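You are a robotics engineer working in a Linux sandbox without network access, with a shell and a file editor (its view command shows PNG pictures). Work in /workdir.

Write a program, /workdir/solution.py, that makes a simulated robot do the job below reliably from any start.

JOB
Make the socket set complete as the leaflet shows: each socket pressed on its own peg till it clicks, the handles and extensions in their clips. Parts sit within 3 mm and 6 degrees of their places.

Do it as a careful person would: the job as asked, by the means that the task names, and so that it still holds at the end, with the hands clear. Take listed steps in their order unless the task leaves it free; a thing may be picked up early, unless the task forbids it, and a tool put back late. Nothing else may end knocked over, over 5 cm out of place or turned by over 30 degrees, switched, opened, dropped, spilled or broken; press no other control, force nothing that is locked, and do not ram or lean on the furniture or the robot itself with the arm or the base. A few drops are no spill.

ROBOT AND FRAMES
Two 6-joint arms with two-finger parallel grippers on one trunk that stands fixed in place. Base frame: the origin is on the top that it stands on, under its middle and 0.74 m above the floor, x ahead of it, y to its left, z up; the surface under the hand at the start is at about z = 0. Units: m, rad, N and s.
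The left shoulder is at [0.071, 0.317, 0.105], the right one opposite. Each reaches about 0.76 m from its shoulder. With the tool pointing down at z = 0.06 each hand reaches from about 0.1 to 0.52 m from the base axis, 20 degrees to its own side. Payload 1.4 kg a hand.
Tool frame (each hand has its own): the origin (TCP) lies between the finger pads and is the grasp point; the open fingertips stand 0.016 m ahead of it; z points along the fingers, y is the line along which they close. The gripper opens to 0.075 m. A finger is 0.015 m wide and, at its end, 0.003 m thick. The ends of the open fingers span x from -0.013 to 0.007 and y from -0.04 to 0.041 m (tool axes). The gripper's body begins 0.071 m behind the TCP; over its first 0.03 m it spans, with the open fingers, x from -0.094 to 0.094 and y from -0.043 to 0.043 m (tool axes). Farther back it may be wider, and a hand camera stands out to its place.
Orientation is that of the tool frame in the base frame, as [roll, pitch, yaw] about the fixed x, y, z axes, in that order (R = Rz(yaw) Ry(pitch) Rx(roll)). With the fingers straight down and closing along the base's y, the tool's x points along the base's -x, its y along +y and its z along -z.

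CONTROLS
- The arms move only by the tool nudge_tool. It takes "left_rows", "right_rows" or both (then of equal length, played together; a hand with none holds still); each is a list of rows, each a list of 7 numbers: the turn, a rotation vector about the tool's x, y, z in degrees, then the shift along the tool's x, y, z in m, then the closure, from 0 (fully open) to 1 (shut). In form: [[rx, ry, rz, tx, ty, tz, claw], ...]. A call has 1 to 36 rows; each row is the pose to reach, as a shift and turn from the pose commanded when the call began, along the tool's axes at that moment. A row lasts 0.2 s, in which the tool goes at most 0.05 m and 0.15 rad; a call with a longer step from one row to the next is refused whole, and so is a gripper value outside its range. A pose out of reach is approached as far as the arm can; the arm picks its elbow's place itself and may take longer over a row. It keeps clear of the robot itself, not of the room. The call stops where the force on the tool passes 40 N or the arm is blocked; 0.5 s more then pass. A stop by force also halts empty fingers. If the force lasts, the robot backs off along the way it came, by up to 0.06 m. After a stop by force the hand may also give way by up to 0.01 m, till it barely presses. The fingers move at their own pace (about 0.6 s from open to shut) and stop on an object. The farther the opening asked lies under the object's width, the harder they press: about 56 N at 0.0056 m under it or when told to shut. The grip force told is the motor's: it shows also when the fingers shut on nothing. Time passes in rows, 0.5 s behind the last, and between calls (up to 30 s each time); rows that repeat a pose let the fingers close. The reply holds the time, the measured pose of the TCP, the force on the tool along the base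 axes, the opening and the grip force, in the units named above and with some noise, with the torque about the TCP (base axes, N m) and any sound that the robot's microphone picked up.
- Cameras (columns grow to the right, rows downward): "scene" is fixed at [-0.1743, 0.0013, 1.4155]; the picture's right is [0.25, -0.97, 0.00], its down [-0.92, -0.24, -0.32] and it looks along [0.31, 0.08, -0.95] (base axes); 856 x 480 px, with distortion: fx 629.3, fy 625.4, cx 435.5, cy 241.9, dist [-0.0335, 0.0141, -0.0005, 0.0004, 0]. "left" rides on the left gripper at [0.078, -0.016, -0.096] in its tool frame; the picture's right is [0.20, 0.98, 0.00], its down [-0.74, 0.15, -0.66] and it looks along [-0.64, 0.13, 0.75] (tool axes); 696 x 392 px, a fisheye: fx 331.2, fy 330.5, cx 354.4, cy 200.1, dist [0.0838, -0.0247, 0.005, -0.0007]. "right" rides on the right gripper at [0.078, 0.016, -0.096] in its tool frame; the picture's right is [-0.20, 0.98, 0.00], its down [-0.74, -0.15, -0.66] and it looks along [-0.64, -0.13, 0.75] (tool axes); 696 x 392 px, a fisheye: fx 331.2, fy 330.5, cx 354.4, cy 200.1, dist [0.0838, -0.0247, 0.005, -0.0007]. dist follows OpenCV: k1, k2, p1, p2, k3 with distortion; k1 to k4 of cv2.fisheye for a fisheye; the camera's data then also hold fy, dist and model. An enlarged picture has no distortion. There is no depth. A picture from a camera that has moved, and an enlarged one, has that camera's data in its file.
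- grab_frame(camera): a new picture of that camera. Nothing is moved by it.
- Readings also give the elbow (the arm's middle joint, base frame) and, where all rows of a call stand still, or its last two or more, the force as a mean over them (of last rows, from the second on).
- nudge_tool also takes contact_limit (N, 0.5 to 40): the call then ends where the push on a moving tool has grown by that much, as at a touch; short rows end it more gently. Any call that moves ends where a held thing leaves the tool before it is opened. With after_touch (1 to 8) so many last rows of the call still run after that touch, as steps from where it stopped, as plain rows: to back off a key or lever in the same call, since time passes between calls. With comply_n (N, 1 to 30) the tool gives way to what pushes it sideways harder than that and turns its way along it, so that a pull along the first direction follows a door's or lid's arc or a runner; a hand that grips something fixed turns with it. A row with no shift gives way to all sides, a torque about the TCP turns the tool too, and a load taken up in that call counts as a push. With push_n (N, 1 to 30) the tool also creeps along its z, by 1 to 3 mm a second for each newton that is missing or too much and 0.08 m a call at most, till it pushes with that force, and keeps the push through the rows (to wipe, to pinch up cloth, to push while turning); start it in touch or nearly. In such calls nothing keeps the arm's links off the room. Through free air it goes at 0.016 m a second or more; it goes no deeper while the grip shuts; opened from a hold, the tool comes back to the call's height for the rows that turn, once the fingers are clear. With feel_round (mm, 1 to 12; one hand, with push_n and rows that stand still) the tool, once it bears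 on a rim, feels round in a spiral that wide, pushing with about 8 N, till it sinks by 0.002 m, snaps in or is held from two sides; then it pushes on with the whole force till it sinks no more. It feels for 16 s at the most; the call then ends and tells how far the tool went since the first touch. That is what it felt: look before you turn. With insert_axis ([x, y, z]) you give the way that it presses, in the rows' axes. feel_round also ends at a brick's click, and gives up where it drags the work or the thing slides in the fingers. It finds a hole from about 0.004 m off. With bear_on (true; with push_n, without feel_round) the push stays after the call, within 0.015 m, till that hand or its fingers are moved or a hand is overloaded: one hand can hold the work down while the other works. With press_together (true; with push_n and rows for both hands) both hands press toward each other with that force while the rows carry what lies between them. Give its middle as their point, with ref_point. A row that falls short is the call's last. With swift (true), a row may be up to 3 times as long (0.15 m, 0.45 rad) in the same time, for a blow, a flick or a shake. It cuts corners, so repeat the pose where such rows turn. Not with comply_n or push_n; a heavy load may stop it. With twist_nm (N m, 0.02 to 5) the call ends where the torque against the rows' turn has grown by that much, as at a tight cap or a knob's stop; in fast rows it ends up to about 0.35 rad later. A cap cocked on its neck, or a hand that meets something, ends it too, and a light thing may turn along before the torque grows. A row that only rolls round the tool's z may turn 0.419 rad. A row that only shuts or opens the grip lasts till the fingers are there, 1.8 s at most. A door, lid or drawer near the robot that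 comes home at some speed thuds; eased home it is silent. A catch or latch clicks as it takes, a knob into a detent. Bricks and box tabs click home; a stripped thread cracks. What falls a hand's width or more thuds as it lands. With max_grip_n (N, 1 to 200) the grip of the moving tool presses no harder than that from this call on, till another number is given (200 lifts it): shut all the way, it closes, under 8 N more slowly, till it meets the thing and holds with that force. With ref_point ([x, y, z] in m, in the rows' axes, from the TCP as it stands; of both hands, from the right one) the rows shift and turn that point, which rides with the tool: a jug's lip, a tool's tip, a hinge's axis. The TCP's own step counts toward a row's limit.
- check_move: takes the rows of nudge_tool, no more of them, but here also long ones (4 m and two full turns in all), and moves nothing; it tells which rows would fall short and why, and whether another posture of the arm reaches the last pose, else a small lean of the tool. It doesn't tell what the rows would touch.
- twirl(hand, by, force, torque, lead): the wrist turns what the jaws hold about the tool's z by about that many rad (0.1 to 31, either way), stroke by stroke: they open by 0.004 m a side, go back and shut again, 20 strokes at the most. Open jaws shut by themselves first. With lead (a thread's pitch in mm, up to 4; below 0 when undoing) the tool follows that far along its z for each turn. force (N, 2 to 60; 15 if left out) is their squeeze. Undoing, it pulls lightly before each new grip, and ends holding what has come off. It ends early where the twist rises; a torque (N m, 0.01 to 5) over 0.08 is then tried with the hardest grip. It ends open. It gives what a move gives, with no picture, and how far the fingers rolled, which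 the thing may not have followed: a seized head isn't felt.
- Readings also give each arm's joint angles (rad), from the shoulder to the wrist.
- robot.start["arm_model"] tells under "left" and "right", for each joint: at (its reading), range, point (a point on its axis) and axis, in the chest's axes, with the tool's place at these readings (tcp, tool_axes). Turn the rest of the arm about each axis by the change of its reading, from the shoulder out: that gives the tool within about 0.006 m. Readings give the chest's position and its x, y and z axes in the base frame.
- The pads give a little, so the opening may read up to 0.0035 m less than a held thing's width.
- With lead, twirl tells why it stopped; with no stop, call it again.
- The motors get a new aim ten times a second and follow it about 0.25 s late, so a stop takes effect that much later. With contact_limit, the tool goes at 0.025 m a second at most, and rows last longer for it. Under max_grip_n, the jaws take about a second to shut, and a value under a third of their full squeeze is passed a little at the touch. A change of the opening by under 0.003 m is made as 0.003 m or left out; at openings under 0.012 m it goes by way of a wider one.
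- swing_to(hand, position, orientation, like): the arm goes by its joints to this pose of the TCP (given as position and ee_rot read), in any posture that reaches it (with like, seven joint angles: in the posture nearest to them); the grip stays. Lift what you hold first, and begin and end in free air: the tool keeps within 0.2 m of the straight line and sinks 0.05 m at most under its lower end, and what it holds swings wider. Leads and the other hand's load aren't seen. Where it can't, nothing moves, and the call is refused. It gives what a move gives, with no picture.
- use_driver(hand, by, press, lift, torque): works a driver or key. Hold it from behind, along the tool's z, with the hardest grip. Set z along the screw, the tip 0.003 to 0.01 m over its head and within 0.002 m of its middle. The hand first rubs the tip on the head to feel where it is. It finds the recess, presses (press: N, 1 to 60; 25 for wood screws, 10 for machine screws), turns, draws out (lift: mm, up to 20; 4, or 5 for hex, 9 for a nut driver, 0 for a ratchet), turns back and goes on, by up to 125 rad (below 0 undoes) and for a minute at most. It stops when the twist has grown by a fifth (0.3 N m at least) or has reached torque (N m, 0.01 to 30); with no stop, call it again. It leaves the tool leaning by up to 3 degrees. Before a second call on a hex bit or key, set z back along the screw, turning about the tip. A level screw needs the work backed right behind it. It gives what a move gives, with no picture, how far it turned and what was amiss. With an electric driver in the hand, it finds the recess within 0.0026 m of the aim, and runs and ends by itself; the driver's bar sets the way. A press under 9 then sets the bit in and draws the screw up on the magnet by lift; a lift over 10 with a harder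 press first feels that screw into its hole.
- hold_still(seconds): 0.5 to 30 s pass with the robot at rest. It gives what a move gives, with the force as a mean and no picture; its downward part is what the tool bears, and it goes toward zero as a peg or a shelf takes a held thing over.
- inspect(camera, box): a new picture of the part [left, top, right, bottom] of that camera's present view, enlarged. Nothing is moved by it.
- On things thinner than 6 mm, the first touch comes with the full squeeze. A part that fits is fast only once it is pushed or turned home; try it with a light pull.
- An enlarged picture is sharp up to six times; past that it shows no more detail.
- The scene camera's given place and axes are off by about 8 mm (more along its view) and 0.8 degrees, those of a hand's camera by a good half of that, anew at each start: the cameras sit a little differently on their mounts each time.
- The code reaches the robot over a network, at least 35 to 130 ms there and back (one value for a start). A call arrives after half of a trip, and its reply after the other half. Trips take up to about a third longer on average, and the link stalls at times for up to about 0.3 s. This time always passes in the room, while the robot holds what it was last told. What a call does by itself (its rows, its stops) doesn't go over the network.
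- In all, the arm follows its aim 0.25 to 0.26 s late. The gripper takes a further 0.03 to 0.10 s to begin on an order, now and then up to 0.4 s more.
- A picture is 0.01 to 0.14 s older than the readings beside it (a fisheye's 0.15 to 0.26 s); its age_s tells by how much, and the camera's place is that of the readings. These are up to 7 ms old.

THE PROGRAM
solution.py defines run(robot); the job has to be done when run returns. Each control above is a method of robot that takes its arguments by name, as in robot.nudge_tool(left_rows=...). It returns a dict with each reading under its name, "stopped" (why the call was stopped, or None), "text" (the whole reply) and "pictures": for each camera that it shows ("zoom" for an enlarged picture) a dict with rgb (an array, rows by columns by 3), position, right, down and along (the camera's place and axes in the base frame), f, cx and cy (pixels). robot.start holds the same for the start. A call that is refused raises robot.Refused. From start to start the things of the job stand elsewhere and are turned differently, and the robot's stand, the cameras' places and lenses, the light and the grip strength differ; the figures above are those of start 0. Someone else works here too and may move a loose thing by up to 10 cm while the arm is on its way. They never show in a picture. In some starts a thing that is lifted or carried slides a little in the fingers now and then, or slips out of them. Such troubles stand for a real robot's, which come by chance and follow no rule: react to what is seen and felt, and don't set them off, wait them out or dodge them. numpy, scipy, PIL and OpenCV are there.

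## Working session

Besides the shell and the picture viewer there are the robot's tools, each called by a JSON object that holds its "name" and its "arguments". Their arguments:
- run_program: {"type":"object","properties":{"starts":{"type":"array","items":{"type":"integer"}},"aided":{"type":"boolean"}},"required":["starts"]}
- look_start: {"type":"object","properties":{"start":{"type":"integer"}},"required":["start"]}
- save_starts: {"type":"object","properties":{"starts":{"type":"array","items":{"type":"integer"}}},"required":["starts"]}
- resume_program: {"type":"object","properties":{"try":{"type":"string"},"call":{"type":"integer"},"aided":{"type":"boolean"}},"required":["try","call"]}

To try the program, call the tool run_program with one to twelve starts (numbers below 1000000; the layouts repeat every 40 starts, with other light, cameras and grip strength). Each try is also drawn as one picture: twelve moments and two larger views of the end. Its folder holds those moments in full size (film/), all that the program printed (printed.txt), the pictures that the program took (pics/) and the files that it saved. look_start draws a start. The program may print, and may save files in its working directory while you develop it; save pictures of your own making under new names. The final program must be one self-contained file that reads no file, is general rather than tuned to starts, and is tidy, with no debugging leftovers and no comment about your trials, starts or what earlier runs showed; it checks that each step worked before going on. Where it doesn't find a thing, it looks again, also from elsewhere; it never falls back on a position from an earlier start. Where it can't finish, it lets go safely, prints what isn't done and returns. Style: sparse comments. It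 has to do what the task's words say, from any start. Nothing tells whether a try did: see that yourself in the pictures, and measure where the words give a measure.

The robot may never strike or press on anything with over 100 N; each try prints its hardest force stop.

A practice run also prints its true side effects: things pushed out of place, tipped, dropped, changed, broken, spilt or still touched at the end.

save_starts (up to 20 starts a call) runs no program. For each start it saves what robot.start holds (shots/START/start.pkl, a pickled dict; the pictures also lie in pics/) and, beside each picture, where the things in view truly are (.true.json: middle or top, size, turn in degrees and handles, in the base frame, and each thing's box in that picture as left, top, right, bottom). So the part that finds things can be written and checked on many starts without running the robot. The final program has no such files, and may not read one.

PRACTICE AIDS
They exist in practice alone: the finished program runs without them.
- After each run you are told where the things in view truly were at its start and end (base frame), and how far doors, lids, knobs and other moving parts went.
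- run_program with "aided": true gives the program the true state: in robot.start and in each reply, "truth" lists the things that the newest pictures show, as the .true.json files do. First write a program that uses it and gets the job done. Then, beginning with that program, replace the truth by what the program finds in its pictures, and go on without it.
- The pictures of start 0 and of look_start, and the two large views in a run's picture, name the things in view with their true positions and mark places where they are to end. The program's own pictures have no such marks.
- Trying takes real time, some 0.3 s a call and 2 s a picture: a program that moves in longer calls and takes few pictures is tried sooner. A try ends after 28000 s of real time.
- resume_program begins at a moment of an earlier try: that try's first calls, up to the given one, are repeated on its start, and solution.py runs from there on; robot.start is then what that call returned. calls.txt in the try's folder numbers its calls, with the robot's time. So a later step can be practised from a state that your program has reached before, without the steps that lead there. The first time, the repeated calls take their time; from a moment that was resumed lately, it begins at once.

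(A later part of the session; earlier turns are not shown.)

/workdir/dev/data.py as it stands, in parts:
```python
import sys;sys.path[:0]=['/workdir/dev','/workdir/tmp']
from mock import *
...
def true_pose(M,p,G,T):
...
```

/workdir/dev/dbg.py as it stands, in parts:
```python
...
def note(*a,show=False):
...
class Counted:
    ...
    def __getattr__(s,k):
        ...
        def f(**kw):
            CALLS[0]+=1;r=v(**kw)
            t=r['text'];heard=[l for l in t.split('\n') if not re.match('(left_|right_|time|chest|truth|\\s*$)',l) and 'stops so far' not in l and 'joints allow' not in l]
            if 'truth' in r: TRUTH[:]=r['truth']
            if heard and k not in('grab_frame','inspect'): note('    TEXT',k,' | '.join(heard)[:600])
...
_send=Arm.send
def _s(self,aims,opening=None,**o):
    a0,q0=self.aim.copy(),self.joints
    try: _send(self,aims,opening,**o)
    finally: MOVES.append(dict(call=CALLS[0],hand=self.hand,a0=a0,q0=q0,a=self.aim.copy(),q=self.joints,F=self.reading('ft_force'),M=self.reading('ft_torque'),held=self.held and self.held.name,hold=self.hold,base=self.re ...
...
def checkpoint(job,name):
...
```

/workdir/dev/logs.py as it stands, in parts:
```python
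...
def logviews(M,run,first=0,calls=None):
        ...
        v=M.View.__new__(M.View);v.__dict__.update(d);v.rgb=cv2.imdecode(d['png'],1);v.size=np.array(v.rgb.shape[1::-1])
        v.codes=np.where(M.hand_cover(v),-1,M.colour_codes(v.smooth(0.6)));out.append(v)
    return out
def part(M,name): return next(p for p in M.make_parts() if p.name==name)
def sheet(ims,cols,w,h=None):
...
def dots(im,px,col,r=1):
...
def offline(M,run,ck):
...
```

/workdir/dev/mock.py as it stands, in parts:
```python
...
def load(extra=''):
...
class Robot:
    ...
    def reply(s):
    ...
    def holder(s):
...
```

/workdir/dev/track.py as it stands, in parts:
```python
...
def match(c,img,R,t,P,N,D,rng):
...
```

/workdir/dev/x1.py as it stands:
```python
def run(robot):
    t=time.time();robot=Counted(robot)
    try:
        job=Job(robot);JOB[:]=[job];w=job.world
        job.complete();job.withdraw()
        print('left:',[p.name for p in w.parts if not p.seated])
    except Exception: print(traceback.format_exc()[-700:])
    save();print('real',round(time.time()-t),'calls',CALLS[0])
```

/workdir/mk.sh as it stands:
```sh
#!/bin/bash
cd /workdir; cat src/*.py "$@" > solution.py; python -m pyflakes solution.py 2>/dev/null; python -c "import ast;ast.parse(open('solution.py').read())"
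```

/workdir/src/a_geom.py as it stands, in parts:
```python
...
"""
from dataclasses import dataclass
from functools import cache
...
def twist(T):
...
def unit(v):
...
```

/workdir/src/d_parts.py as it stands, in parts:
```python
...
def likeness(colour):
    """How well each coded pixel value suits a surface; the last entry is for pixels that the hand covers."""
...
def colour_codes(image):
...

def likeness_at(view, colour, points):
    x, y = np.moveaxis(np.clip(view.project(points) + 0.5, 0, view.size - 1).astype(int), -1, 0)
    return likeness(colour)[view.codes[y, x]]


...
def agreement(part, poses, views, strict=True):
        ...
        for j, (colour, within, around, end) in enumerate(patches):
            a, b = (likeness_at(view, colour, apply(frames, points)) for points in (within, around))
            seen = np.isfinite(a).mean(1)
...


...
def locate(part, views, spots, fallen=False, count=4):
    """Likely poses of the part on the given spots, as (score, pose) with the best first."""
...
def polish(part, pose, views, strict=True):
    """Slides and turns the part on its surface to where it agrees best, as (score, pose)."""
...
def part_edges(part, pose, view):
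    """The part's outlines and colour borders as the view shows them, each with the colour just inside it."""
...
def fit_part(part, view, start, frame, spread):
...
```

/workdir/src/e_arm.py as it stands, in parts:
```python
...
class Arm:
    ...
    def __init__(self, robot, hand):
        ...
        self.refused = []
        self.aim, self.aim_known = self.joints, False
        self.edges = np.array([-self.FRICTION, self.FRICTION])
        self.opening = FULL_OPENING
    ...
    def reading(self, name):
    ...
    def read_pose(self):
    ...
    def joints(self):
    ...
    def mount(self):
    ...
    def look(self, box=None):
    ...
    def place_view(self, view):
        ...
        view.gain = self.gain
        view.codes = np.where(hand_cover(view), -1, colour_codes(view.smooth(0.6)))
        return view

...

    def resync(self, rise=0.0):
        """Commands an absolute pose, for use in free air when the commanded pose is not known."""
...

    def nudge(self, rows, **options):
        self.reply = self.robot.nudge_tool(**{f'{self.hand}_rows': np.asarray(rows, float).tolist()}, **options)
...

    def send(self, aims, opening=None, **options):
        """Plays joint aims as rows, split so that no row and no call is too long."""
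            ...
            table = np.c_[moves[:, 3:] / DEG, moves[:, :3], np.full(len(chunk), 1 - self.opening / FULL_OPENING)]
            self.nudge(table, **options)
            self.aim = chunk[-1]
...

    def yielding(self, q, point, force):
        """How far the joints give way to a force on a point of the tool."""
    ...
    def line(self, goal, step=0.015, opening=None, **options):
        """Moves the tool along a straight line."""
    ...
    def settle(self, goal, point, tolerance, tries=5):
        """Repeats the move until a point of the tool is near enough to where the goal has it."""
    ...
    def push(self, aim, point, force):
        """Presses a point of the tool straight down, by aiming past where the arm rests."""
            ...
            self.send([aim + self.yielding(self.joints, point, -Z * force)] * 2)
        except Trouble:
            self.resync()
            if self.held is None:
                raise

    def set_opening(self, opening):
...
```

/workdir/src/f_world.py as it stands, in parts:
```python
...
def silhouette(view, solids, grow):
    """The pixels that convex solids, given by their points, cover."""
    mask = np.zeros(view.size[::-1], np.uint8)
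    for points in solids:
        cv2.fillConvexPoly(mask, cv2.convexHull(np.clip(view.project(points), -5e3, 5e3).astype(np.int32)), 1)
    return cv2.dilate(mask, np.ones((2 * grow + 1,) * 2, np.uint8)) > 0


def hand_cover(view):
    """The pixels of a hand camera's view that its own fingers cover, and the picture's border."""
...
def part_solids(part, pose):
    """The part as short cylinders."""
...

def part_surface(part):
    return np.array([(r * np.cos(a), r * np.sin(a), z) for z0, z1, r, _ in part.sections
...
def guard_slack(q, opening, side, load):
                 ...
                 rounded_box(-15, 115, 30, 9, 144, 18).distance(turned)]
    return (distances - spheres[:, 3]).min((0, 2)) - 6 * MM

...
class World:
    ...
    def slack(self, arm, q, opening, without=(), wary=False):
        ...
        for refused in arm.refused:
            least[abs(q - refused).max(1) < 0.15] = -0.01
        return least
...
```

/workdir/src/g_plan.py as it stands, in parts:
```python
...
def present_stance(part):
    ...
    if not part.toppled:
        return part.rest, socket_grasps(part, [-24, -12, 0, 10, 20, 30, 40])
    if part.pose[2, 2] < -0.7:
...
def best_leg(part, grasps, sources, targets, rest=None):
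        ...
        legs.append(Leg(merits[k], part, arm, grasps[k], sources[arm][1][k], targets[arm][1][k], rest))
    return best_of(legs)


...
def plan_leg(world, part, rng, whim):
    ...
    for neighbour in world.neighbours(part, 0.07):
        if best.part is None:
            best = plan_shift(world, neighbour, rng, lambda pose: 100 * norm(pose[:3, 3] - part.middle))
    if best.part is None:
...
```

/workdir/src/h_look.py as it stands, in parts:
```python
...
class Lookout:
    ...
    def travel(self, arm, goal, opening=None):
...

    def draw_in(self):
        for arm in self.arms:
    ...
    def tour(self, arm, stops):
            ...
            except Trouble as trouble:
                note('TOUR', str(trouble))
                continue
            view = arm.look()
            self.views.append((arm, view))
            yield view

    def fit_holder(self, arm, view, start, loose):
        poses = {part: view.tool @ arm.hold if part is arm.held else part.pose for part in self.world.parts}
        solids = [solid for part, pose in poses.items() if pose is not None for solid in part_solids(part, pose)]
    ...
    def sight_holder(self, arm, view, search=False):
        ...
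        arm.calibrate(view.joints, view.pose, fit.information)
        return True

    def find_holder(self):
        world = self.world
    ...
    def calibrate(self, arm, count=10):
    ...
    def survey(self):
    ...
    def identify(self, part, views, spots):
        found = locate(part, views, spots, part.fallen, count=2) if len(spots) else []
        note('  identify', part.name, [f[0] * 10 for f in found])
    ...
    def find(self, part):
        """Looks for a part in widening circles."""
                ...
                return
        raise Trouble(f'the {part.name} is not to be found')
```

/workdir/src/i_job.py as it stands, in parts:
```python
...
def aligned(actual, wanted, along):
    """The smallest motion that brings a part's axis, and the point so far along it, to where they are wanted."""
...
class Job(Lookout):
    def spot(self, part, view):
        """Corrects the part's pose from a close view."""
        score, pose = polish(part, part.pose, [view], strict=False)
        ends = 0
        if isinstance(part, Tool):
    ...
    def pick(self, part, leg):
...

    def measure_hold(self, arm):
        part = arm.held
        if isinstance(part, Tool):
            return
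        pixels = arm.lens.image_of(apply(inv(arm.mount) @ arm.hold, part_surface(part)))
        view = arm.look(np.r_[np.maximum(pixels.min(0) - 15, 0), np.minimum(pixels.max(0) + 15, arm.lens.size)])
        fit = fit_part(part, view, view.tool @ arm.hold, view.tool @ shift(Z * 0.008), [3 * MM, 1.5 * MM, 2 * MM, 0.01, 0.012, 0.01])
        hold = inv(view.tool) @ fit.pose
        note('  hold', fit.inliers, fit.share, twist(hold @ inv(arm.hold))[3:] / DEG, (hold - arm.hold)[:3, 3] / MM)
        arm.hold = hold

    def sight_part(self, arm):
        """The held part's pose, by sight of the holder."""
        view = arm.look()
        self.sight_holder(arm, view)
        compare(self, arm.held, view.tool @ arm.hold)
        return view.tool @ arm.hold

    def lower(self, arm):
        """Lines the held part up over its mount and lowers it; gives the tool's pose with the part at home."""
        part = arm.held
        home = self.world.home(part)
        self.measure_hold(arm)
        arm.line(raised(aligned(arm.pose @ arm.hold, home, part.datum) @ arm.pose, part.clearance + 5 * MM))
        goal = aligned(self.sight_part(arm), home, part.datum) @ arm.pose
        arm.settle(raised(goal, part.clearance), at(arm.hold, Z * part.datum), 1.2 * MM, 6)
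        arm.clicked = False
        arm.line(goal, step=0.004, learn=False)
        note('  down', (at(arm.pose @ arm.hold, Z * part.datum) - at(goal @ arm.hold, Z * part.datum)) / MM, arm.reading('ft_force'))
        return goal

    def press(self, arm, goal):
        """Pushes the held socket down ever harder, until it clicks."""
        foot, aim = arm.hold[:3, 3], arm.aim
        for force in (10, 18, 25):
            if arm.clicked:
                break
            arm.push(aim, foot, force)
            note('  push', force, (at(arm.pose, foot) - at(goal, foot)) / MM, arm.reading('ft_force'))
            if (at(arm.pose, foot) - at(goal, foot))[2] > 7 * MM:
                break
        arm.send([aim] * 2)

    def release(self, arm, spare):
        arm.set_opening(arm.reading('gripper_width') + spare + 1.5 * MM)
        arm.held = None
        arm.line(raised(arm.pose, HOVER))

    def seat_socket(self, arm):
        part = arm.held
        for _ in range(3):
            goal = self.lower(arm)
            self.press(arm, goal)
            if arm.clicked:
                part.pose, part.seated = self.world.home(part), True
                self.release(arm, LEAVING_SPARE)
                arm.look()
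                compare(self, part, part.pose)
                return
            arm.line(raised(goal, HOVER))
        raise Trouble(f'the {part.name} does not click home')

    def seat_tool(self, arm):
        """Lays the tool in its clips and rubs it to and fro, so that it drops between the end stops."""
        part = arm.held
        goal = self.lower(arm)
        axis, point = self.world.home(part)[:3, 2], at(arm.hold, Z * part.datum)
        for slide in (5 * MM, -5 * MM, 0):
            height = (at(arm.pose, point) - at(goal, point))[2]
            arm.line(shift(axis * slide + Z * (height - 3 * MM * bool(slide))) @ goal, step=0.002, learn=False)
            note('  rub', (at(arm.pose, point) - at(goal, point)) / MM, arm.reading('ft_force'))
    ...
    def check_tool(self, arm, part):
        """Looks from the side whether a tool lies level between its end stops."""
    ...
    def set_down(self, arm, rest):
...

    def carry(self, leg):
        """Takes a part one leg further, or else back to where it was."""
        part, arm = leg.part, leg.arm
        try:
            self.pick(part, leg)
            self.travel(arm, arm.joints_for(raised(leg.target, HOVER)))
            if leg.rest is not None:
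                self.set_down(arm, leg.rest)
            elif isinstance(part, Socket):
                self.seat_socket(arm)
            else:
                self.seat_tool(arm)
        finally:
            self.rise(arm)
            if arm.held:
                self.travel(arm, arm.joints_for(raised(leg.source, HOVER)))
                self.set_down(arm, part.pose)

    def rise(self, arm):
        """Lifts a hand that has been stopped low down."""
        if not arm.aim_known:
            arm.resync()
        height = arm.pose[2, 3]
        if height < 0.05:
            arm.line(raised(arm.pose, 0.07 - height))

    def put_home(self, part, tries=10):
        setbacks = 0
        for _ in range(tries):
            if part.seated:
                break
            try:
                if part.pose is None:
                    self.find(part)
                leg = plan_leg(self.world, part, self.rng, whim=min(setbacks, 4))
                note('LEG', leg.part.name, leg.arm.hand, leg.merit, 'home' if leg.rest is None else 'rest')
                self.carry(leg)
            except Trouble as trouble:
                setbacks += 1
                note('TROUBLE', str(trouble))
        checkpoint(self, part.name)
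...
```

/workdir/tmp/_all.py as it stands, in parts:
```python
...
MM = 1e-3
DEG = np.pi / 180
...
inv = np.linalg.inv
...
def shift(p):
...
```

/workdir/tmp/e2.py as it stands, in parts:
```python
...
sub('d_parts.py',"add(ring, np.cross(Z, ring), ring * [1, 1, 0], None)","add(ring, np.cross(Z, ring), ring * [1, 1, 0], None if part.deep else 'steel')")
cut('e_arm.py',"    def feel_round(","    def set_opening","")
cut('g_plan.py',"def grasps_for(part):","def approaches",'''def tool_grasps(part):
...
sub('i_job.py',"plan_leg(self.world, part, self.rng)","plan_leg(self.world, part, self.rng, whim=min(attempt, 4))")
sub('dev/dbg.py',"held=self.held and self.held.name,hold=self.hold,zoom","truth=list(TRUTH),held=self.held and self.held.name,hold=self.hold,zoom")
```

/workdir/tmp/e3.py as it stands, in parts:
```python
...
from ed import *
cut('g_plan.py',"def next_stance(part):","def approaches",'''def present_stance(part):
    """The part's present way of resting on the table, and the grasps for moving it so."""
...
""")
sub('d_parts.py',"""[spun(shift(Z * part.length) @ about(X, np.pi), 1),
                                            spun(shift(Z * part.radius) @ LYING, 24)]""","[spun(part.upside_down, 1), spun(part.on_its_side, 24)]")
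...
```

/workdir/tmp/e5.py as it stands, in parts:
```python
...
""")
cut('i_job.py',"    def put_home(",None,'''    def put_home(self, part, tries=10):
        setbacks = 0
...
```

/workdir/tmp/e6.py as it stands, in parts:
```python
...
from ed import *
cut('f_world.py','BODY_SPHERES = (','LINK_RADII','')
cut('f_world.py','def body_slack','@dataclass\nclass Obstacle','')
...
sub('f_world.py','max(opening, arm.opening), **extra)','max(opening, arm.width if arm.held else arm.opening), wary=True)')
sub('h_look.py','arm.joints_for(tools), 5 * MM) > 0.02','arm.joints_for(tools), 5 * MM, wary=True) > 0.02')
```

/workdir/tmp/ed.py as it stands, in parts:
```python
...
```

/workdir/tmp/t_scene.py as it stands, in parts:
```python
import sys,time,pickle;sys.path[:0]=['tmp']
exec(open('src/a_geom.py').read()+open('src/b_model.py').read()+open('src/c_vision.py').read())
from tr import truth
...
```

```bash
cd /workdir && cat > tmp/t_x.py <<'EOF'
import sys;sys.path[:0]=['/workdir/dev']
from data import *
M=load();from _all import *
np.set_printoptions(precision=1,suppress=True,linewidth=200)
near=[]
for n in range(40):
    T=truth(n)
    for k,v in T.items():
        d=np.hypot(v['centre'][0]-.06,abs(v['centre'][1])-.3)
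        if d<.105 and 'holder' not in k: near.append((round(d,3),n,k[:6]))
print(sorted(near))
for n,name in ((21,'white'),(36,'red s')):
    r=Robot(M,n);L=Lookout(r);w=L.world;w.holder=r.holder();w.table_middle=w.holder[:3,3];w.leaflet=w.holder@shift(Y*.16)
    for p in w.parts:
        p.pose=true_pose(M,p,np.eye(4),r.truth)
        if p.pose is None: p.pose=w.home(p);p.seated=True
    p=next(p for p in w.parts if p.name.startswith(name))
    for o in w.parts[:w.parts.index(p)]: o.pose=w.home(o);o.seated=True
    arm=min(L.arms,key=lambda a:norm(a.base[:3,3]-p.middle))
    for lean in(-55,-45,-36,-24,-12,0,10,20,30,40,50):
        G=socket_grasps(p,[lean]);spins=np.arange(36)*10*DEG
        T=p.pose@about(Z,spins)@inv(G[0].hold)
        ok=arm.reaches(raised(T,-4*MM))&arm.reaches(raised(T,HOVER));T=T[ok]
        if not ok.any(): continue
        op=G[0].width+TAKING_SPARE
        g=np.array([guard_slack(arm.joints_for(raised(T,h)),op,arm.side,np.zeros((0,4))) for h in(0,.02,.04)]);k=g.min(0).argmax()
        print(n,lean,ok.sum(),g[:,k]/MM,arm.joints_for(T[k]),'all',round(w.slack(arm,arm.joints_for(T[k:k+1]),op,[p])[0]/MM))
EOF
python tmp/t_x.py
```

```text
[(np.float64(0.079), 21, 'white-'), (np.float64(0.086), 36, 'red-ba'), (np.float64(0.094), 12, 'red-ba'), (np.float64(0.1), 34, 'orange'), (np.float64(0.101), 33, 'red-ba'), (np.float64(0.102), 38, 'brown-'), (np.float64(0.105), 34, 'purple')]
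21 -55 19 [12.4  6.3 -4. ] [-0.7  0.4  2.4  1.3 -0.3  0.2] all -6
21 -45 20 [17.5  6.7 -3. ] [-0.5  0.3  2.3  1.3 -0.2  0.2] all 13
21 -36 25 [3.6 5.2 1.6] [-0.1  0.2  2.3  1.3 -0.1  0.1] all 4
21 -24 24 [-1.8  3.  -3.9] [-0.2 -0.1  2.4  1.2 -0.1  0.2] all -2
21 -12 23 [-8.  -2.6 -8.2] [-0.1 -0.3  2.5  1.2 -0.1  0.3] all -8
21 0 23 [-18.3 -15.4 -13.9] [-0.1 -0.6  2.6  1.2  0.   0.4] all -18
21 10 19 [-22.9 -21.1 -15.1] [ 0.1 -0.8  2.6  1.2  0.1  0.3] all -23
21 20 15 [-30.6 -26.1 -16.8] [ 0.2 -1.1  2.7  1.2  0.1  0.2] all -31
21 30 7 [-31.4 -31.6 -25.8] [-0.4 -1.2  2.7  1.3 -0.4 -0.8] all -31
36 -55 19 [-5.9 -6.5 -7.6] [-1.   0.4  2.3  1.3 -0.3  0.2] all -6
36 -45 20 [16.9  6.  -3.9] [ 0.4  0.3  2.3  1.3  0.2 -0.2] all -6
36 -36 27 [8.1 9.4 7.2] [ 0.   0.2  2.3  1.3  0.1 -0.1] all 7
36 -24 25 [ 2.5  7.4 -0.7] [ 0.1 -0.1  2.4  1.2  0.1 -0.2] all 3
36 -12 25 [-3.9  1.3 -4.1] [ 0.1 -0.3  2.5  1.2  0.1 -0.3] all -4
36 0 25 [-10.1  -8.9 -10.9] [-0.  -0.6  2.6  1.1 -0.  -0.4] all -10
36 10 21 [-20.4 -19.9 -14.3] [-0.1 -0.8  2.6  1.2 -0.1 -0.5] all -20
36 20 17 [-20.6 -20.7 -13.4] [-0.3 -1.   2.7  1.2 -0.2 -0.5] all -21
36 30 9 [-22.  -20.3 -15.8] [-0.5 -1.3  2.7  1.2 -0.2 -0.4] all -22
```

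```bash
cd /workdir && grep -h "spot \(grey\|black\|brown\|white\)\|identify \(grey\|black\)" runs/03[15]*/notes.txt | cut -c1-90 | head -40; cat > tmp/m12.py <<'EOF'
import sys,re;sys.path[:0]=['/workdir/dev']
from logs import *
M=load();from _all import *
ims=[]
for run in sys.argv[2:]:
    for l in open(f'runs/{run}/notes.txt'):
        m=re.match(r'(\d+) spot (%s) socket'%sys.argv[1],l)
        if not m: continue
        v=logviews(M,run,calls=[int(m[1])])[0];p=part(M,m[2]+' socket');T=v.parts[p.name][0]
        c=v.project(at(T,Z*.019));im=cv2.getRectSubPix((v.rgb*v.gain).clip(0,255).astype(np.uint8),(130,130),tuple(c));ims.append(im)
sheet(ims[:12],4,300)
EOF
python tmp/m12.py 'grey|black' 031_start73 035_start55 035_start40
```

```text
111   identify black socket [7.9, 2.6]
111   identify grey socket [7.0, 1.8]
313 spot brown socket 0.77 0.0 [0.0, 1.2, 0.0]
335 spot white socket 0.02 0.0 [-8.6, -8.6, 0.0]
350 spot white socket 0.72 0.0 [-1.3, 0.0, 0.0]
371 spot black socket 0.8 0.0 [1.9, 0.6, 0.0]
390 spot grey socket 0.75 0.0 [3.1, 0.0, 0.0]
109   identify black socket [7.6, 2.1]
109   identify grey socket [8.0, 2.0]
295 spot brown socket 0.71 0.0 [-0.6, 1.2, 0.0]
312 spot white socket 0.69 0.0 [-1.2, 1.2, 0.0]
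329 spot black socket 0.79 0.0 [0.0, 0.0, 0.0]
347 spot grey socket 0.28 0.0 [0.6, -2.5, 0.0]
363   identify grey socket [8.4, 1.7]
367 spot grey socket 0.31 0.0 [-2.5, 5.6, 0.0]
389   identify grey socket [2.3, 2.3]
413   identify grey socket [2.6, 2.3, 2.3, 1.8, 1.8, 1.7]
503   identify grey socket [3.2, 2.9, 2.3, 2.0, 2.0, 1.8]
511   identify grey socket [2.3, 2.1, 1.4]
537   identify grey socket [3.9, 2.9, 2.5, 2.0, 2.0, 2.0]
631   identify grey socket [3.9, 3.3, 2.2, 2.2, 2.1, 1.7]
639   identify grey socket [2.7, 2.0]
666   identify grey socket [2.8, 2.1, 2.1, 2.1, 2.0, 1.9]
758   identify grey socket [3.6, 2.7, 2.6, 2.2, 2.1, 2.1]
767   identify grey socket [3.2, 2.8, 1.0]
791   identify grey socket [2.9, 2.7, 2.2, 2.1, 1.8, 1.7]
883   identify grey socket [3.8, 2.7, 2.1, 2.1, 2.0, 1.7]
891   identify grey socket [2.5, 2.2, 1.1]
916   identify grey socket [3.6, 3.1, 2.7, 2.1, 2.1, 2.0]
1006   identify grey socket [3.5, 3.4, 2.3, 2.2, 2.2, 1.9]
1014   identify grey socket [2.6, 2.4, 2.3]
1041   identify grey socket [2.1, 2.0, 2.0, 1.8, 1.7, 1.7]
1134   identify grey socket [3.9, 3.2, 2.5, 2.3, 1.9, 1.9]
1143   identify grey socket [3.8, 2.4]
1168   identify grey socket [3.4, 3.3, 3.3, 2.6, 1.9, 1.8]
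1261   identify grey socket [4.0, 3.5, 2.2, 2.1, 2.0, 1.7]
1269   identify grey socket [4.3, 3.2]
1296   identify grey socket [2.9, 2.6, 2.4, 2.0, 1.7, 1.7]
1389   identify grey socket [3.3, 3.1, 2.3, 2.0, 2.0, 1.7]
1397   identify grey socket [3.2, 2.7, 1.3]
```

View /workdir/tmp/a.png

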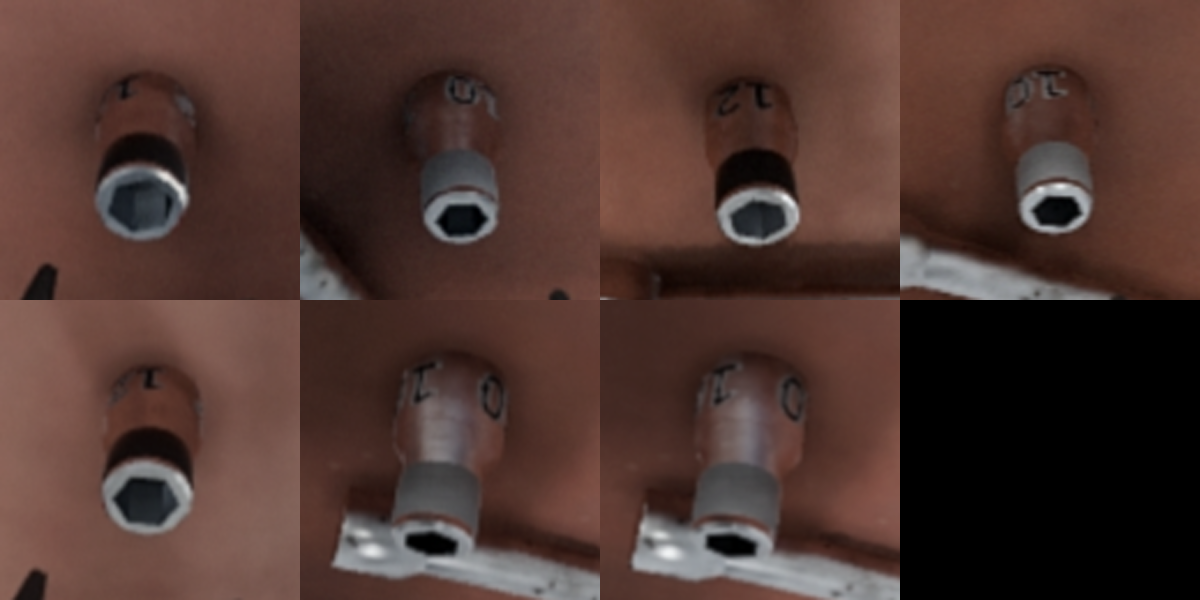

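```bash
cd /workdir && cat > tmp/e7.py <<'EOF'
import sys;sys.path[:0]=['/workdir/tmp']
from ed import *
sub('f_world.py',".min((0, 2)) - 6 * MM",".min((0, 2)) - 5 * MM")
sub('f_world.py',"max(1) < 0.15] = -0.01","max(1) < 0.06] = -0.01")
sub('g_plan.py',"[-24, -12, 0, 10, 20, 30, 40]","[-40, -33, -24, -12, 0, 10, 20, 30, 40]")
cut('g_plan.py',"    if best.part is None:\n        raise Trouble(f'no way","    return best\n","") 
# arm
cut('e_arm.py','    def resync(self','    def send(self','''    def command(self, control, **arguments):
        try:
            self.reply = getattr(self.robot, control)(**arguments)
        except self.robot.Refused as refusal:
            raise Trouble(f'the {self.hand} arm refused a move: {refusal}') from None
        self.clicked |= any('snap' in line or 'click' in line for line in self.reply['text'].splitlines() if 'heard' in line)
        if self.held and self.reading('gripper_width') < self.width - 4 * MM or 'left the tool' in (self.reply['stopped'] or ''):
            self.aim, self.aim_known = self.joints, False
            part, self.held = self.held, None
            if part:
                part.pose = self.pose @ self.hold
                part.lose(fallen=True)
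            raise Trouble(f'something slipped out of the {self.hand} hand')

    def resync(self, rise=0.0):
        """Commands an absolute pose, for when the commanded pose is not known."""
        T = shift(Z * rise) @ self.read_pose()
        self.command('swing_to', hand=self.hand, position=T[:3, 3].tolist(), like=self.reading('joint angles'),
                     orientation=Rotation.from_matrix(T[:3, :3]).as_euler('xyz').tolist())
        self.aim, self.aim_known = inverse(inv(self.read_base) @ T), not self.reply['stopped']

''')
cut('e_arm.py','            self.nudge(table','    def yielding','''            self.command('nudge_tool', **{f'{self.hand}_rows': table.tolist()})
            self.aim = chunk[-1]
            guarded = "robot's body" in self.reply['text']
            if guarded:
                self.refused.append(chunk[abs(chunk - self.joints).max(1).argmin()])
            if guarded or self.reply['stopped'] or abs(self.joints - self.aim).max() > 0.2:
                self.aim, self.aim_known = self.joints, False
                raise Trouble(f'the {self.hand} arm stopped: {self.reply["stopped"] or "short of its aim"}')

''')
sub('e_arm.py',', **options','')
sub('e_arm.py',"self.aim, self.aim_known = self.joints, False\n        self.edges","self.aim, self.aim_known = self.joints, False\n        self.edges")
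sub('e_arm.py',"""        view.codes = np.where(hand_cover(view), -1, colour_codes(view.smooth(0.6)))
""","""        view.codes = view.backdrop = np.where(hand_cover(view), -1, colour_codes(view.smooth(0.6)))
""")
# backdrop
sub('d_parts.py','''def likeness_at(view, colour, points):
    x, y = np.moveaxis(np.clip(view.project(points) + 0.5, 0, view.size - 1).astype(int), -1, 0)
    return likeness(colour)[view.codes[y, x]]
''','''def likeness_at(view, colour, points, behind=False):
    """Likeness of the pixels that show the points. Behind a part, only those count that show no other known thing."""
    x, y = np.moveaxis(np.clip(view.project(points) + 0.5, 0, view.size - 1).astype(int), -1, 0)
    return likeness(colour)[(view.backdrop if behind else view.codes)[y, x]]
''')
sub('d_parts.py',"a, b = (likeness_at(view, colour, apply(frames, points)) for points in (within, around))",
 "a, b = likeness_at(view, colour, apply(frames, within)), likeness_at(view, colour, apply(frames, around), behind=end)")
sub('h_look.py','''    def fit_holder(self, arm, view, start, loose):
''','''    def mark_others(self, part, views):
        """Strikes the holder, the leaflet and the other parts from the views' backdrops."""
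        world = self.world
        solids = [solid for other in world.parts if other is not part and other.pose is not None for solid in part_solids(other, other.pose)]
        solids += list(tiles(world.holder, -HOLDER_HALF, HOLDER_HALF, [0, RIM_TOP]))
        solids += list(tiles(world.leaflet @ about(X, LEAFLET_LEAN), LEAFLET_SIZE * [-0.5, 0], LEAFLET_SIZE * [0.5, 0.5], [0]))
        for view in views:
            view.backdrop = np.where(silhouette(view, solids, 2), -1, view.codes)

    def fit_holder(self, arm, view, start, loose):
''')
sub('h_look.py','''        found = locate(''','''        self.mark_others(part, views)
        found = locate(''')
sub('f_world.py','''def part_surface(part):''','''def tiles(pose, low, high, heights):
    """A flat box in pieces that are small enough to stay convex in a fisheye's picture."""
    size = (high - low) / [6, 4]
    return [apply(pose, grid([x, x + size[0]], [y, y + size[1]], heights)) for x, y in low + grid(range(6), range(4)) * size]


def part_surface(part):''')
sub('h_look.py','list(tiles(world.holder, -HOLDER_HALF, HOLDER_HALF, [0, RIM_TOP]))','tiles(world.holder, -HOLDER_HALF, HOLDER_HALF, [0, RIM_TOP])')
sub('h_look.py','list(tiles(world.leaflet @ about(X, LEAFLET_LEAN), LEAFLET_SIZE * [-0.5, 0], LEAFLET_SIZE * [0.5, 0.5], [0]))','tiles(world.leaflet @ about(X, LEAFLET_LEAN), LEAFLET_SIZE * [-0.5, 0], LEAFLET_SIZE * [0.5, 0.5], [0])')
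sub('f_world.py','''    for points in solids:
        cv2.fillConvexPoly(mask, cv2.convexHull(np.clip(view.project(points), -5e3, 5e3).astype(np.int32)), 1)
''','''    for points in solids:
        if ((points - view.eye) @ view.pose[:3, 2]).min() > 0:
            cv2.fillConvexPoly(mask, cv2.convexHull(view.project(points).clip(-5e3, 5e3).astype(np.int32)), 1)
''')
sub('i_job.py','''        score, pose = polish(part, part.pose, [view], strict=False)
''','''        self.mark_others(part, [view])
        score, pose = polish(part, part.pose, [view], strict=False)
''')
sub('dev/logs.py',"v.codes=np.where(","v.codes=v.backdrop=np.where(")
EOF
python tmp/e7.py; tail -22 src/g_plan.py; cat > tmp/t_spot.py <<'EOF'
import sys,re;sys.path[:0]=['/workdir/dev']
from logs import *
M=load('\ndef note(*a): pass');from _all import *
np.set_printoptions(precision=1,suppress=True,linewidth=200)
ims=[]
for run in sys.argv[2:]:
    ck=min(int(f.split('ck_')[1][:-4]) for f in glob.glob(f'runs/{run}/ck_*.pkl'));job=offline(M,run,ck)
    S=[(int(m[1]),m[2]) for l in open(f'runs/{run}/notes.txt') for m in [re.match(r'(\d+) spot (%s) socket'%sys.argv[1],l)] if m]
    V={v.call:v for v in logviews(M,run,calls=[c for c,_ in S])}
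    for c,name in S:
        v=V[c]
        for p in job.world.parts: p.pose=v.parts[p.name][0]
        p=next(p for p in job.world.parts if p.name==name+' socket')
        if p.toppled: continue
        job.mark_others(p,[v]);s,T=polish(p,p.pose,[v],False)
        f=fit_part(p,v,T,T,[2*MM,2*MM,1*MM,.002,.002,.002])
        print(run,c,name,round(s,2),(T-p.pose)[:2,3]/MM,f.inliers,round(f.share,2),(f.pose-T)[:3,3]/MM)
        im=(v.rgb*v.gain).clip(0,255).astype(np.uint8);im=cv2.resize(im,None,fx=3,fy=3,interpolation=cv2.INTER_CUBIC)
        dots(im,(v.project(apply(f.pose,part_edges(p,f.pose,v)[0]))+.5)*3-.5,(0,255,0),1)
        ims.append(cv2.getRectSubPix(im,(330,330),tuple(3*v.project(at(T,Z*p.length/2)))))
sheet(ims[:12],4,300)
EOF
python tmp/t_spot.py 'grey|black|deep blue|white|brown' 031_start73 035_start55 035_start40
```

```text
def plan_leg(world, part, rng, whim):
    """The next carry: of the part to its goal, else to a better place to go on from, else of a neighbour out of its way."""
    if part.toppled:
        stance, grasps = next_stance(part)
        goals = [(pose, options(world, part, pose, grasps)) for pose in resting_places(world, part, stance, rng, 24)]
    else:
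        grasps = present_stance(part)[1]
        goals = [(None, options(world, part, world.home(part), grasps, LEAVING_SPARE))]
    for grasp in grasps:
        grasp.cost += whim * rng.random()

    def onward(pose):
        sources = options(world, part, pose, grasps)
        return best_of(best_leg(part, grasps, sources, targets, rest) for rest, targets in goals)

    best = onward(part.pose)
    if best.merit < 6:
        best = best_of([best, plan_shift(world, part, rng, lambda pose: onward(pose).merit, best.merit + 3)])
    for neighbour in world.neighbours(part, 0.07):
        if best.part is None:
            best = plan_shift(world, neighbour, rng, lambda pose: 100 * norm(pose[:3, 3] - part.middle))
    return best
031_start73 313 brown 0.77 [0.  1.2] 84 0.62 [ 0.3 -0.1  0. ]
031_start73 335 white 0.02 [-8.6 -8.6] 0 0.0 [0. 0. 0.]
031_start73 350 white 0.72 [-1.3  0. ] 111 0.82 [-0.3  0.2  0.3]
031_start73 371 black 0.8 [1.9 0.6] 98 0.73 [ 0.1 -0.1  0.3]
031_start73 390 grey 0.75 [3.1 0. ] 86 0.64 [-0.2  0.4  0.5]
031_start73 477 deep blue 0.71 [-1.2  0. ] 145 0.87 [ 1.3  0.3 -0.2]
035_start55 280 brown 0.79 [-0.6  0. ] 85 0.63 [0.6 0.6 0. ]
035_start55 297 white 0.71 [0.6 0. ] 116 0.86 [ 0.4 -0.   0.5]
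035_start55 318 black 0.82 [0.  4.4] 98 0.73 [ 0.  -0.3  0.4]
035_start55 346 grey 0.81 [ 0.6 -0.6] 76 0.56 [0.2 0.1 0.1]
035_start55 420 deep blue 0.78 [0.6 4.4] 142 0.85 [0.7 0.3 0.5]
035_start55 469 deep blue 0.75 [5.6 1.9] 147 0.88 [ 0.9  0.8 -0.2]
035_start55 520 deep blue 0.76 [-0.6 -5.6] 147 0.88 [1.  1.  0.2]
035_start40 295 brown 0.71 [-0.6  1.2] 85 0.63 [-0.1 -0.3  0.2]
035_start40 312 white 0.69 [-1.2  1.2] 105 0.78 [ 0.6 -0.4  0.3]
035_start40 329 black 0.79 [0. 0.] 96 0.71 [-0.2  0.1 -0.1]
035_start40 347 grey 0.73 [ 0.6 -3.1] 70 0.52 [-0.5 -0.3  0.6]
035_start40 367 grey 0.74 [ 0.  -3.7] 71 0.53 [ 0.2 -0.4  0.6]
035_start40 1582 deep blue 0.65 [1.2 1.2] 143 0.86 [ 0.4  0.2 -0.5]
```

View /workdir/tmp/a.png

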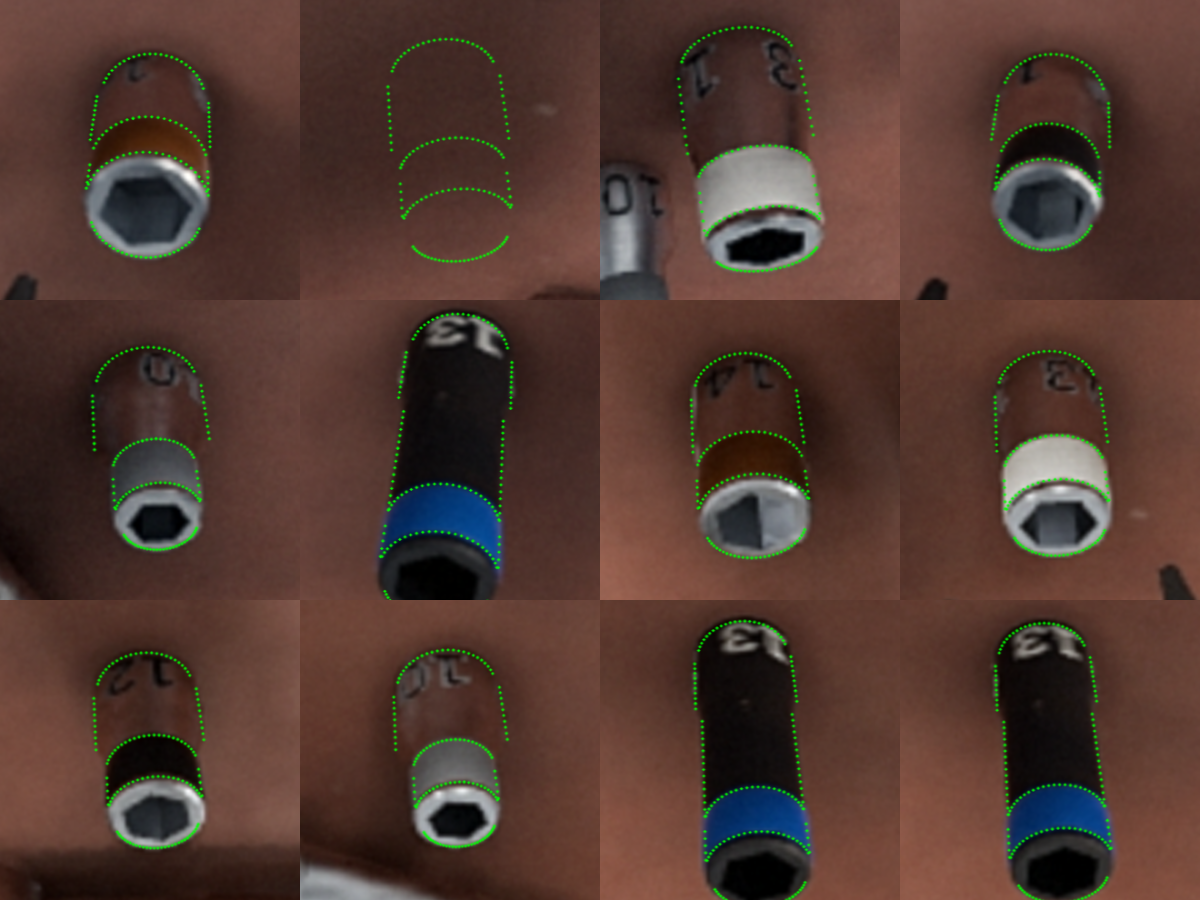

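```bash
cd /workdir && cat > tmp/e8.py <<'EOF'
import sys;sys.path[:0]=['/workdir/tmp']
from ed import *
cut('i_job.py','    def measure_hold','    def sight_part','''    def measure_hold(self, arm):
        """Fits the held socket to an enlarged picture."""
        part = arm.held
        pixels = arm.lens.image_of(apply(inv(arm.mount) @ arm.hold, part_surface(part)))
        view = arm.look(np.r_[np.maximum(pixels.min(0) - 15, 0), np.minimum(pixels.max(0) + 15, arm.lens.size)])
        fits = []
        for slide in (0, -6 * MM, 6 * MM, -12 * MM):
            start = view.tool @ arm.hold @ shift(Z * slide)
            fits.append(fit_part(part, view, start, view.tool @ shift(Z * 0.008), [3 * MM, 1.5 * MM, 2 * MM, 0.01, 0.012, 0.01]))
            if fits[-1].share > 0.6:
                break
        fit = max(fits, key=lambda fit: fit.share)
        hold = inv(view.tool) @ fit.pose
        note('  hold', len(fits), fit.inliers, fit.share, twist(hold @ inv(arm.hold))[3:] / DEG, (hold - arm.hold)[:3, 3] / MM)
        if fit.share < 0.36:
            raise Trouble(f'the {part.name} has shifted in the fingers')
        arm.hold = hold

''')
cut('i_job.py','    def lower(self','    def release','''    def lower(self, arm):
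        """Lines the held part up over its mount and lowers it; gives the tool's pose with the part at home."""
        part = arm.held
        home = self.world.home(part)
        arm.line(raised(aligned(arm.pose @ arm.hold, home, part.datum) @ arm.pose, part.clearance + 5 * MM))
        goal = aligned(self.sight_part(arm), home, part.datum) @ arm.pose
        arm.settle(raised(goal, part.clearance), at(arm.hold, Z * part.datum), 1.2 * MM, 6)
        arm.clicked = False
        arm.line(goal, step=0.004, learn=False)
        note('  down', (at(arm.pose @ arm.hold, Z * part.datum) - at(goal @ arm.hold, Z * part.datum)) / MM, arm.reading('ft_force'))
        return goal

    def misjudgement(self, arm):
        """If the held socket stands on top of its peg, how much farther from the camera it is than was thought."""
        view = arm.look()
        fit = self.fit_holder(arm, view, self.world.holder, loose=False)
        tool = self.world.holder @ inv(fit.pose) @ view.tool if fit else view.tool
        foot = at(tool, arm.hold[:3, 3])
        sight = unit(foot - at(tool, arm.mount[:3, 3]))
        offset = foot - self.world.home(arm.held)[:3, 3]
        passing = offset - sight * (offset[:2] @ sight[:2]) / (sight[:2] @ sight[:2])
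        farther = (PEG_TOP - PLATE - offset[2]) / sight[2]
        note('  foot', offset / MM, 'passing', passing / MM, 'farther', farther / MM, (offset + farther * sight)[:2] / MM, sight)
        return None if passing[2] < 8.5 * MM and offset[2] < 10 * MM else np.clip(farther, -4 * MM, 4 * MM)

    def press(self, arm, goal):
        """Pushes the held socket down ever harder, until it clicks or leans."""
        foot, aim = arm.hold[:3, 3], arm.aim
        for force in (10, 16, 21):
            if arm.clicked:
                break
            arm.push(aim, foot, force)
            miss = at(arm.pose, foot) - at(goal, foot)
            note('  push', force, miss / MM, arm.reading('ft_force'))
            if miss[2] > 7.5 * MM or norm(miss[:2]) > 4 * MM:
                break
        if arm.aim_known:
            arm.send([aim] * 2)

''')
cut('i_job.py','    def seat_socket','    def seat_tool','''    def seat_socket(self, arm):
        """The picture leaves a held socket's distance a little open; a touch on top of the peg tells it."""
        part, farther = arm.held, 0.0
        for dither in np.array([0, 0, 0, -2, 2, -3.5, 3.5]) * MM:
            self.measure_hold(arm)
            seen = arm.hold
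            arm.hold = shift(unit(seen[:3, 3] - arm.mount[:3, 3]) * (farther + dither)) @ seen
            goal = self.lower(arm)
            error = None if arm.clicked else self.misjudgement(arm)
            if error is None:
                self.press(arm, goal)
            else:
                farther = np.clip(farther + 0.7 * (dither + error), -6 * MM, 6 * MM)
            if arm.clicked:
                part.pose, part.seated = self.world.home(part), True
                self.release(arm, LEAVING_SPARE)
                return
            arm.line(raised(goal, 30 * MM))
            arm.hold = seen
        raise Trouble(f'the {part.name} does not click home')

''')
cut('i_job.py','    def carry(self',None,'''    def carry(self, leg):
        part, arm = leg.part, leg.arm
        self.pick(part, leg)
        self.travel(arm, arm.joints_for(raised(leg.target, HOVER)))
        if leg.rest is not None:
            self.set_down(arm, leg.rest)
        elif isinstance(part, Socket):
            self.seat_socket(arm)
        else:
            self.seat_tool(arm)

    def put_back(self, arm):
        """Sets the held part down, by choice where it came from."""
        part = arm.held
        grasp = Grasp(arm.hold, arm.width, 0.0)
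        places = [part.pose, *resting_places(self.world, part, present_stance(part)[0], self.rng, 12)]
        choices = [approaches(self.world, arm, part, place, [grasp], TAKING_SPARE) for place in places]
        k = np.argmax([merits[0] + 4 * self.rng.random() + 3 * (i == 0) for i, (merits, _) in enumerate(choices)])
        if choices[k][0][0] == -np.inf:
            raise Trouble(f'no place to set the {part.name} down')
        self.travel(arm, arm.joints_for(raised(choices[k][1][0], HOVER)))
        self.set_down(arm, places[k])
        part.fallen = True

    def recover(self):
        """Gets the hands clear and empty after a setback."""
        for arm in self.arms:
            self.get_clear(arm)
            for _ in range(3):
                if arm.held:
                    with suppress(Trouble):
                        self.put_back(arm)
                    self.get_clear(arm)

    def put_home(self, part):
        setbacks = 0
        for _ in range(12):
            if part.seated or setbacks > 5:
                break
            try:
                if part.pose is None and not self.find(part):
                    break
                leg = plan_leg(self.world, part, self.rng, whim=min(setbacks, 4))
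                if leg.part is None:
                    note('NO WAY', part.name, part.middle / MM)
                    break
                note('LEG', leg.part.name, leg.arm.hand, leg.merit, 'home' if leg.rest is None else 'rest')
                self.carry(leg)
            except Trouble as trouble:
                setbacks += 1
                note('TROUBLE', str(trouble))
                self.recover()
        checkpoint(self, part.name)

    def complete(self):
        self.draw_in()
        self.find_holder()
        for arm in self.arms:
            self.calibrate(arm)
        self.survey()
        checkpoint(self, 'survey')
        for _ in range(3):
            for part in self.world.parts:
                self.put_home(part)
            for part in self.world.parts:
                if isinstance(part, Tool) and part.seated:
                    self.check_tool(min(self.arms, key=lambda arm: norm(arm.base[:3, 3] - part.middle)), part)
            if all(part.seated for part in self.world.parts):
                break

    def withdraw(self):
        for arm in self.arms:
            self.travel(arm, arm.parking)
''')
sub('a_geom.py','from dataclasses import','from contextlib import suppress\nfrom dataclasses import')
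sub('h_look.py','''    def draw_in(self):''','''    def get_clear(self, arm):
        """Lifts a hand that has been stopped, step by step along the freest of the ways that lead up."""
        for _ in range(6):
            pose = arm.pose
            if pose[2, 3] > 0.07 and self.world.slack(arm, arm.joints[None], arm.opening)[0] > 6 * MM:
                return
            ways = unit(np.vstack([Z, Z + self.rng.normal(0, 0.8, (80, 3)) * (pose[2, 3] > 0.05 or not arm.aim_known)]))
            ways = ways[arm.reaches(shift(0.025 * ways) @ pose, 0.0)]
            if len(ways):
                room = sum(self.world.slack(arm, arm.joints_for(shift(step * ways) @ pose), arm.opening).clip(max=0.01)
                           for step in (0.008, 0.025))
                with suppress(Trouble):
                    arm.line(shift(0.025 * ways[np.argmax(room + 0.03 * ways[:, 2])]) @ pose, learn=False)

    def draw_in(self):''')
sub('h_look.py','''                note('TOUR', str(trouble))
''','''                note('TOUR', str(trouble))
                for stopped in self.arms:
                    self.get_clear(stopped)
''')
sub('h_look.py','''                return
        raise Trouble(f'the {part.name} is not to be found')
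''','''                return True
        return False
''')
sub('e_arm.py','''        except Trouble:
            self.resync()
            if self.held is None:
                raise
''','''        except Trouble:
            if self.held is None or not self.clicked:
                raise
''')
sub('dev/dbg.py',"            CALLS[0]+=1;r=v(**kw)","            CALLS[0]+=1\n            if CALLS[0]>1150: raise SystemError('call cap')\n            r=v(**kw)")
sub('dev/dbg.py',"def _s(self,aims,opening=None,**o):","def _s(self,aims,opening=None):")
sub('dev/dbg.py',"_send(self,aims,opening,**o)","_send(self,aims,opening)")
EOF
python tmp/e8.py; ./mk.sh dev/dbg.py dev/x1.py; grep -h "  width" runs/03[15]*/notes.txt | awk '{print $4}' | sort -n | uniq -c | tr '\n' ' '
```

```text
      2 -41.9       1 -5.32       1 -3.04       1 -1.9       1 -1.89       1 -1.8       2 -1.76       1 -1.73       2 -1.69       1 -1.66       1 -1.65       1 -1.63       1 -1.62       2 -1.61       2 -1.57       1 -1.53       1 -1.5       1 -1.46       1 -1.42       3 -1.41       4 -1.4       1 -1.39       1 -1.37       1 -1.36       1 -1.34       1 -1.31       2 -1.3       1 -1.27       2 -1.26       5 -1.21       6 -1.2       1 -1.19       2 -1.17       1 -1.13       1 -1.12       4 -1.1       4 -1.09       1 -1.07       1 -1.06       1 -1.03       1 -1.02       3 -1.0       1 -0.96       1 -0.92       1 -0.9       3 -0.86       1 -0.83       1 -0.8       2 -0.6       2 -0.5       1 0.1 
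```

```bash
cd /workdir && python - <<'EOF'
import sys;sys.path[:0]=['/workdir/tmp']
from ed import *
sub('h_look.py'," * (pose[2, 3] > 0.05 or not arm.aim_known)]))","]))")
EOF
./mk.sh dev/dbg.py dev/x1.py; df -h /workdir | tail -1; du -sh runs
```

```text
/dev/vda        252G  6.6G   75G   9% /
4.9G	runs
```

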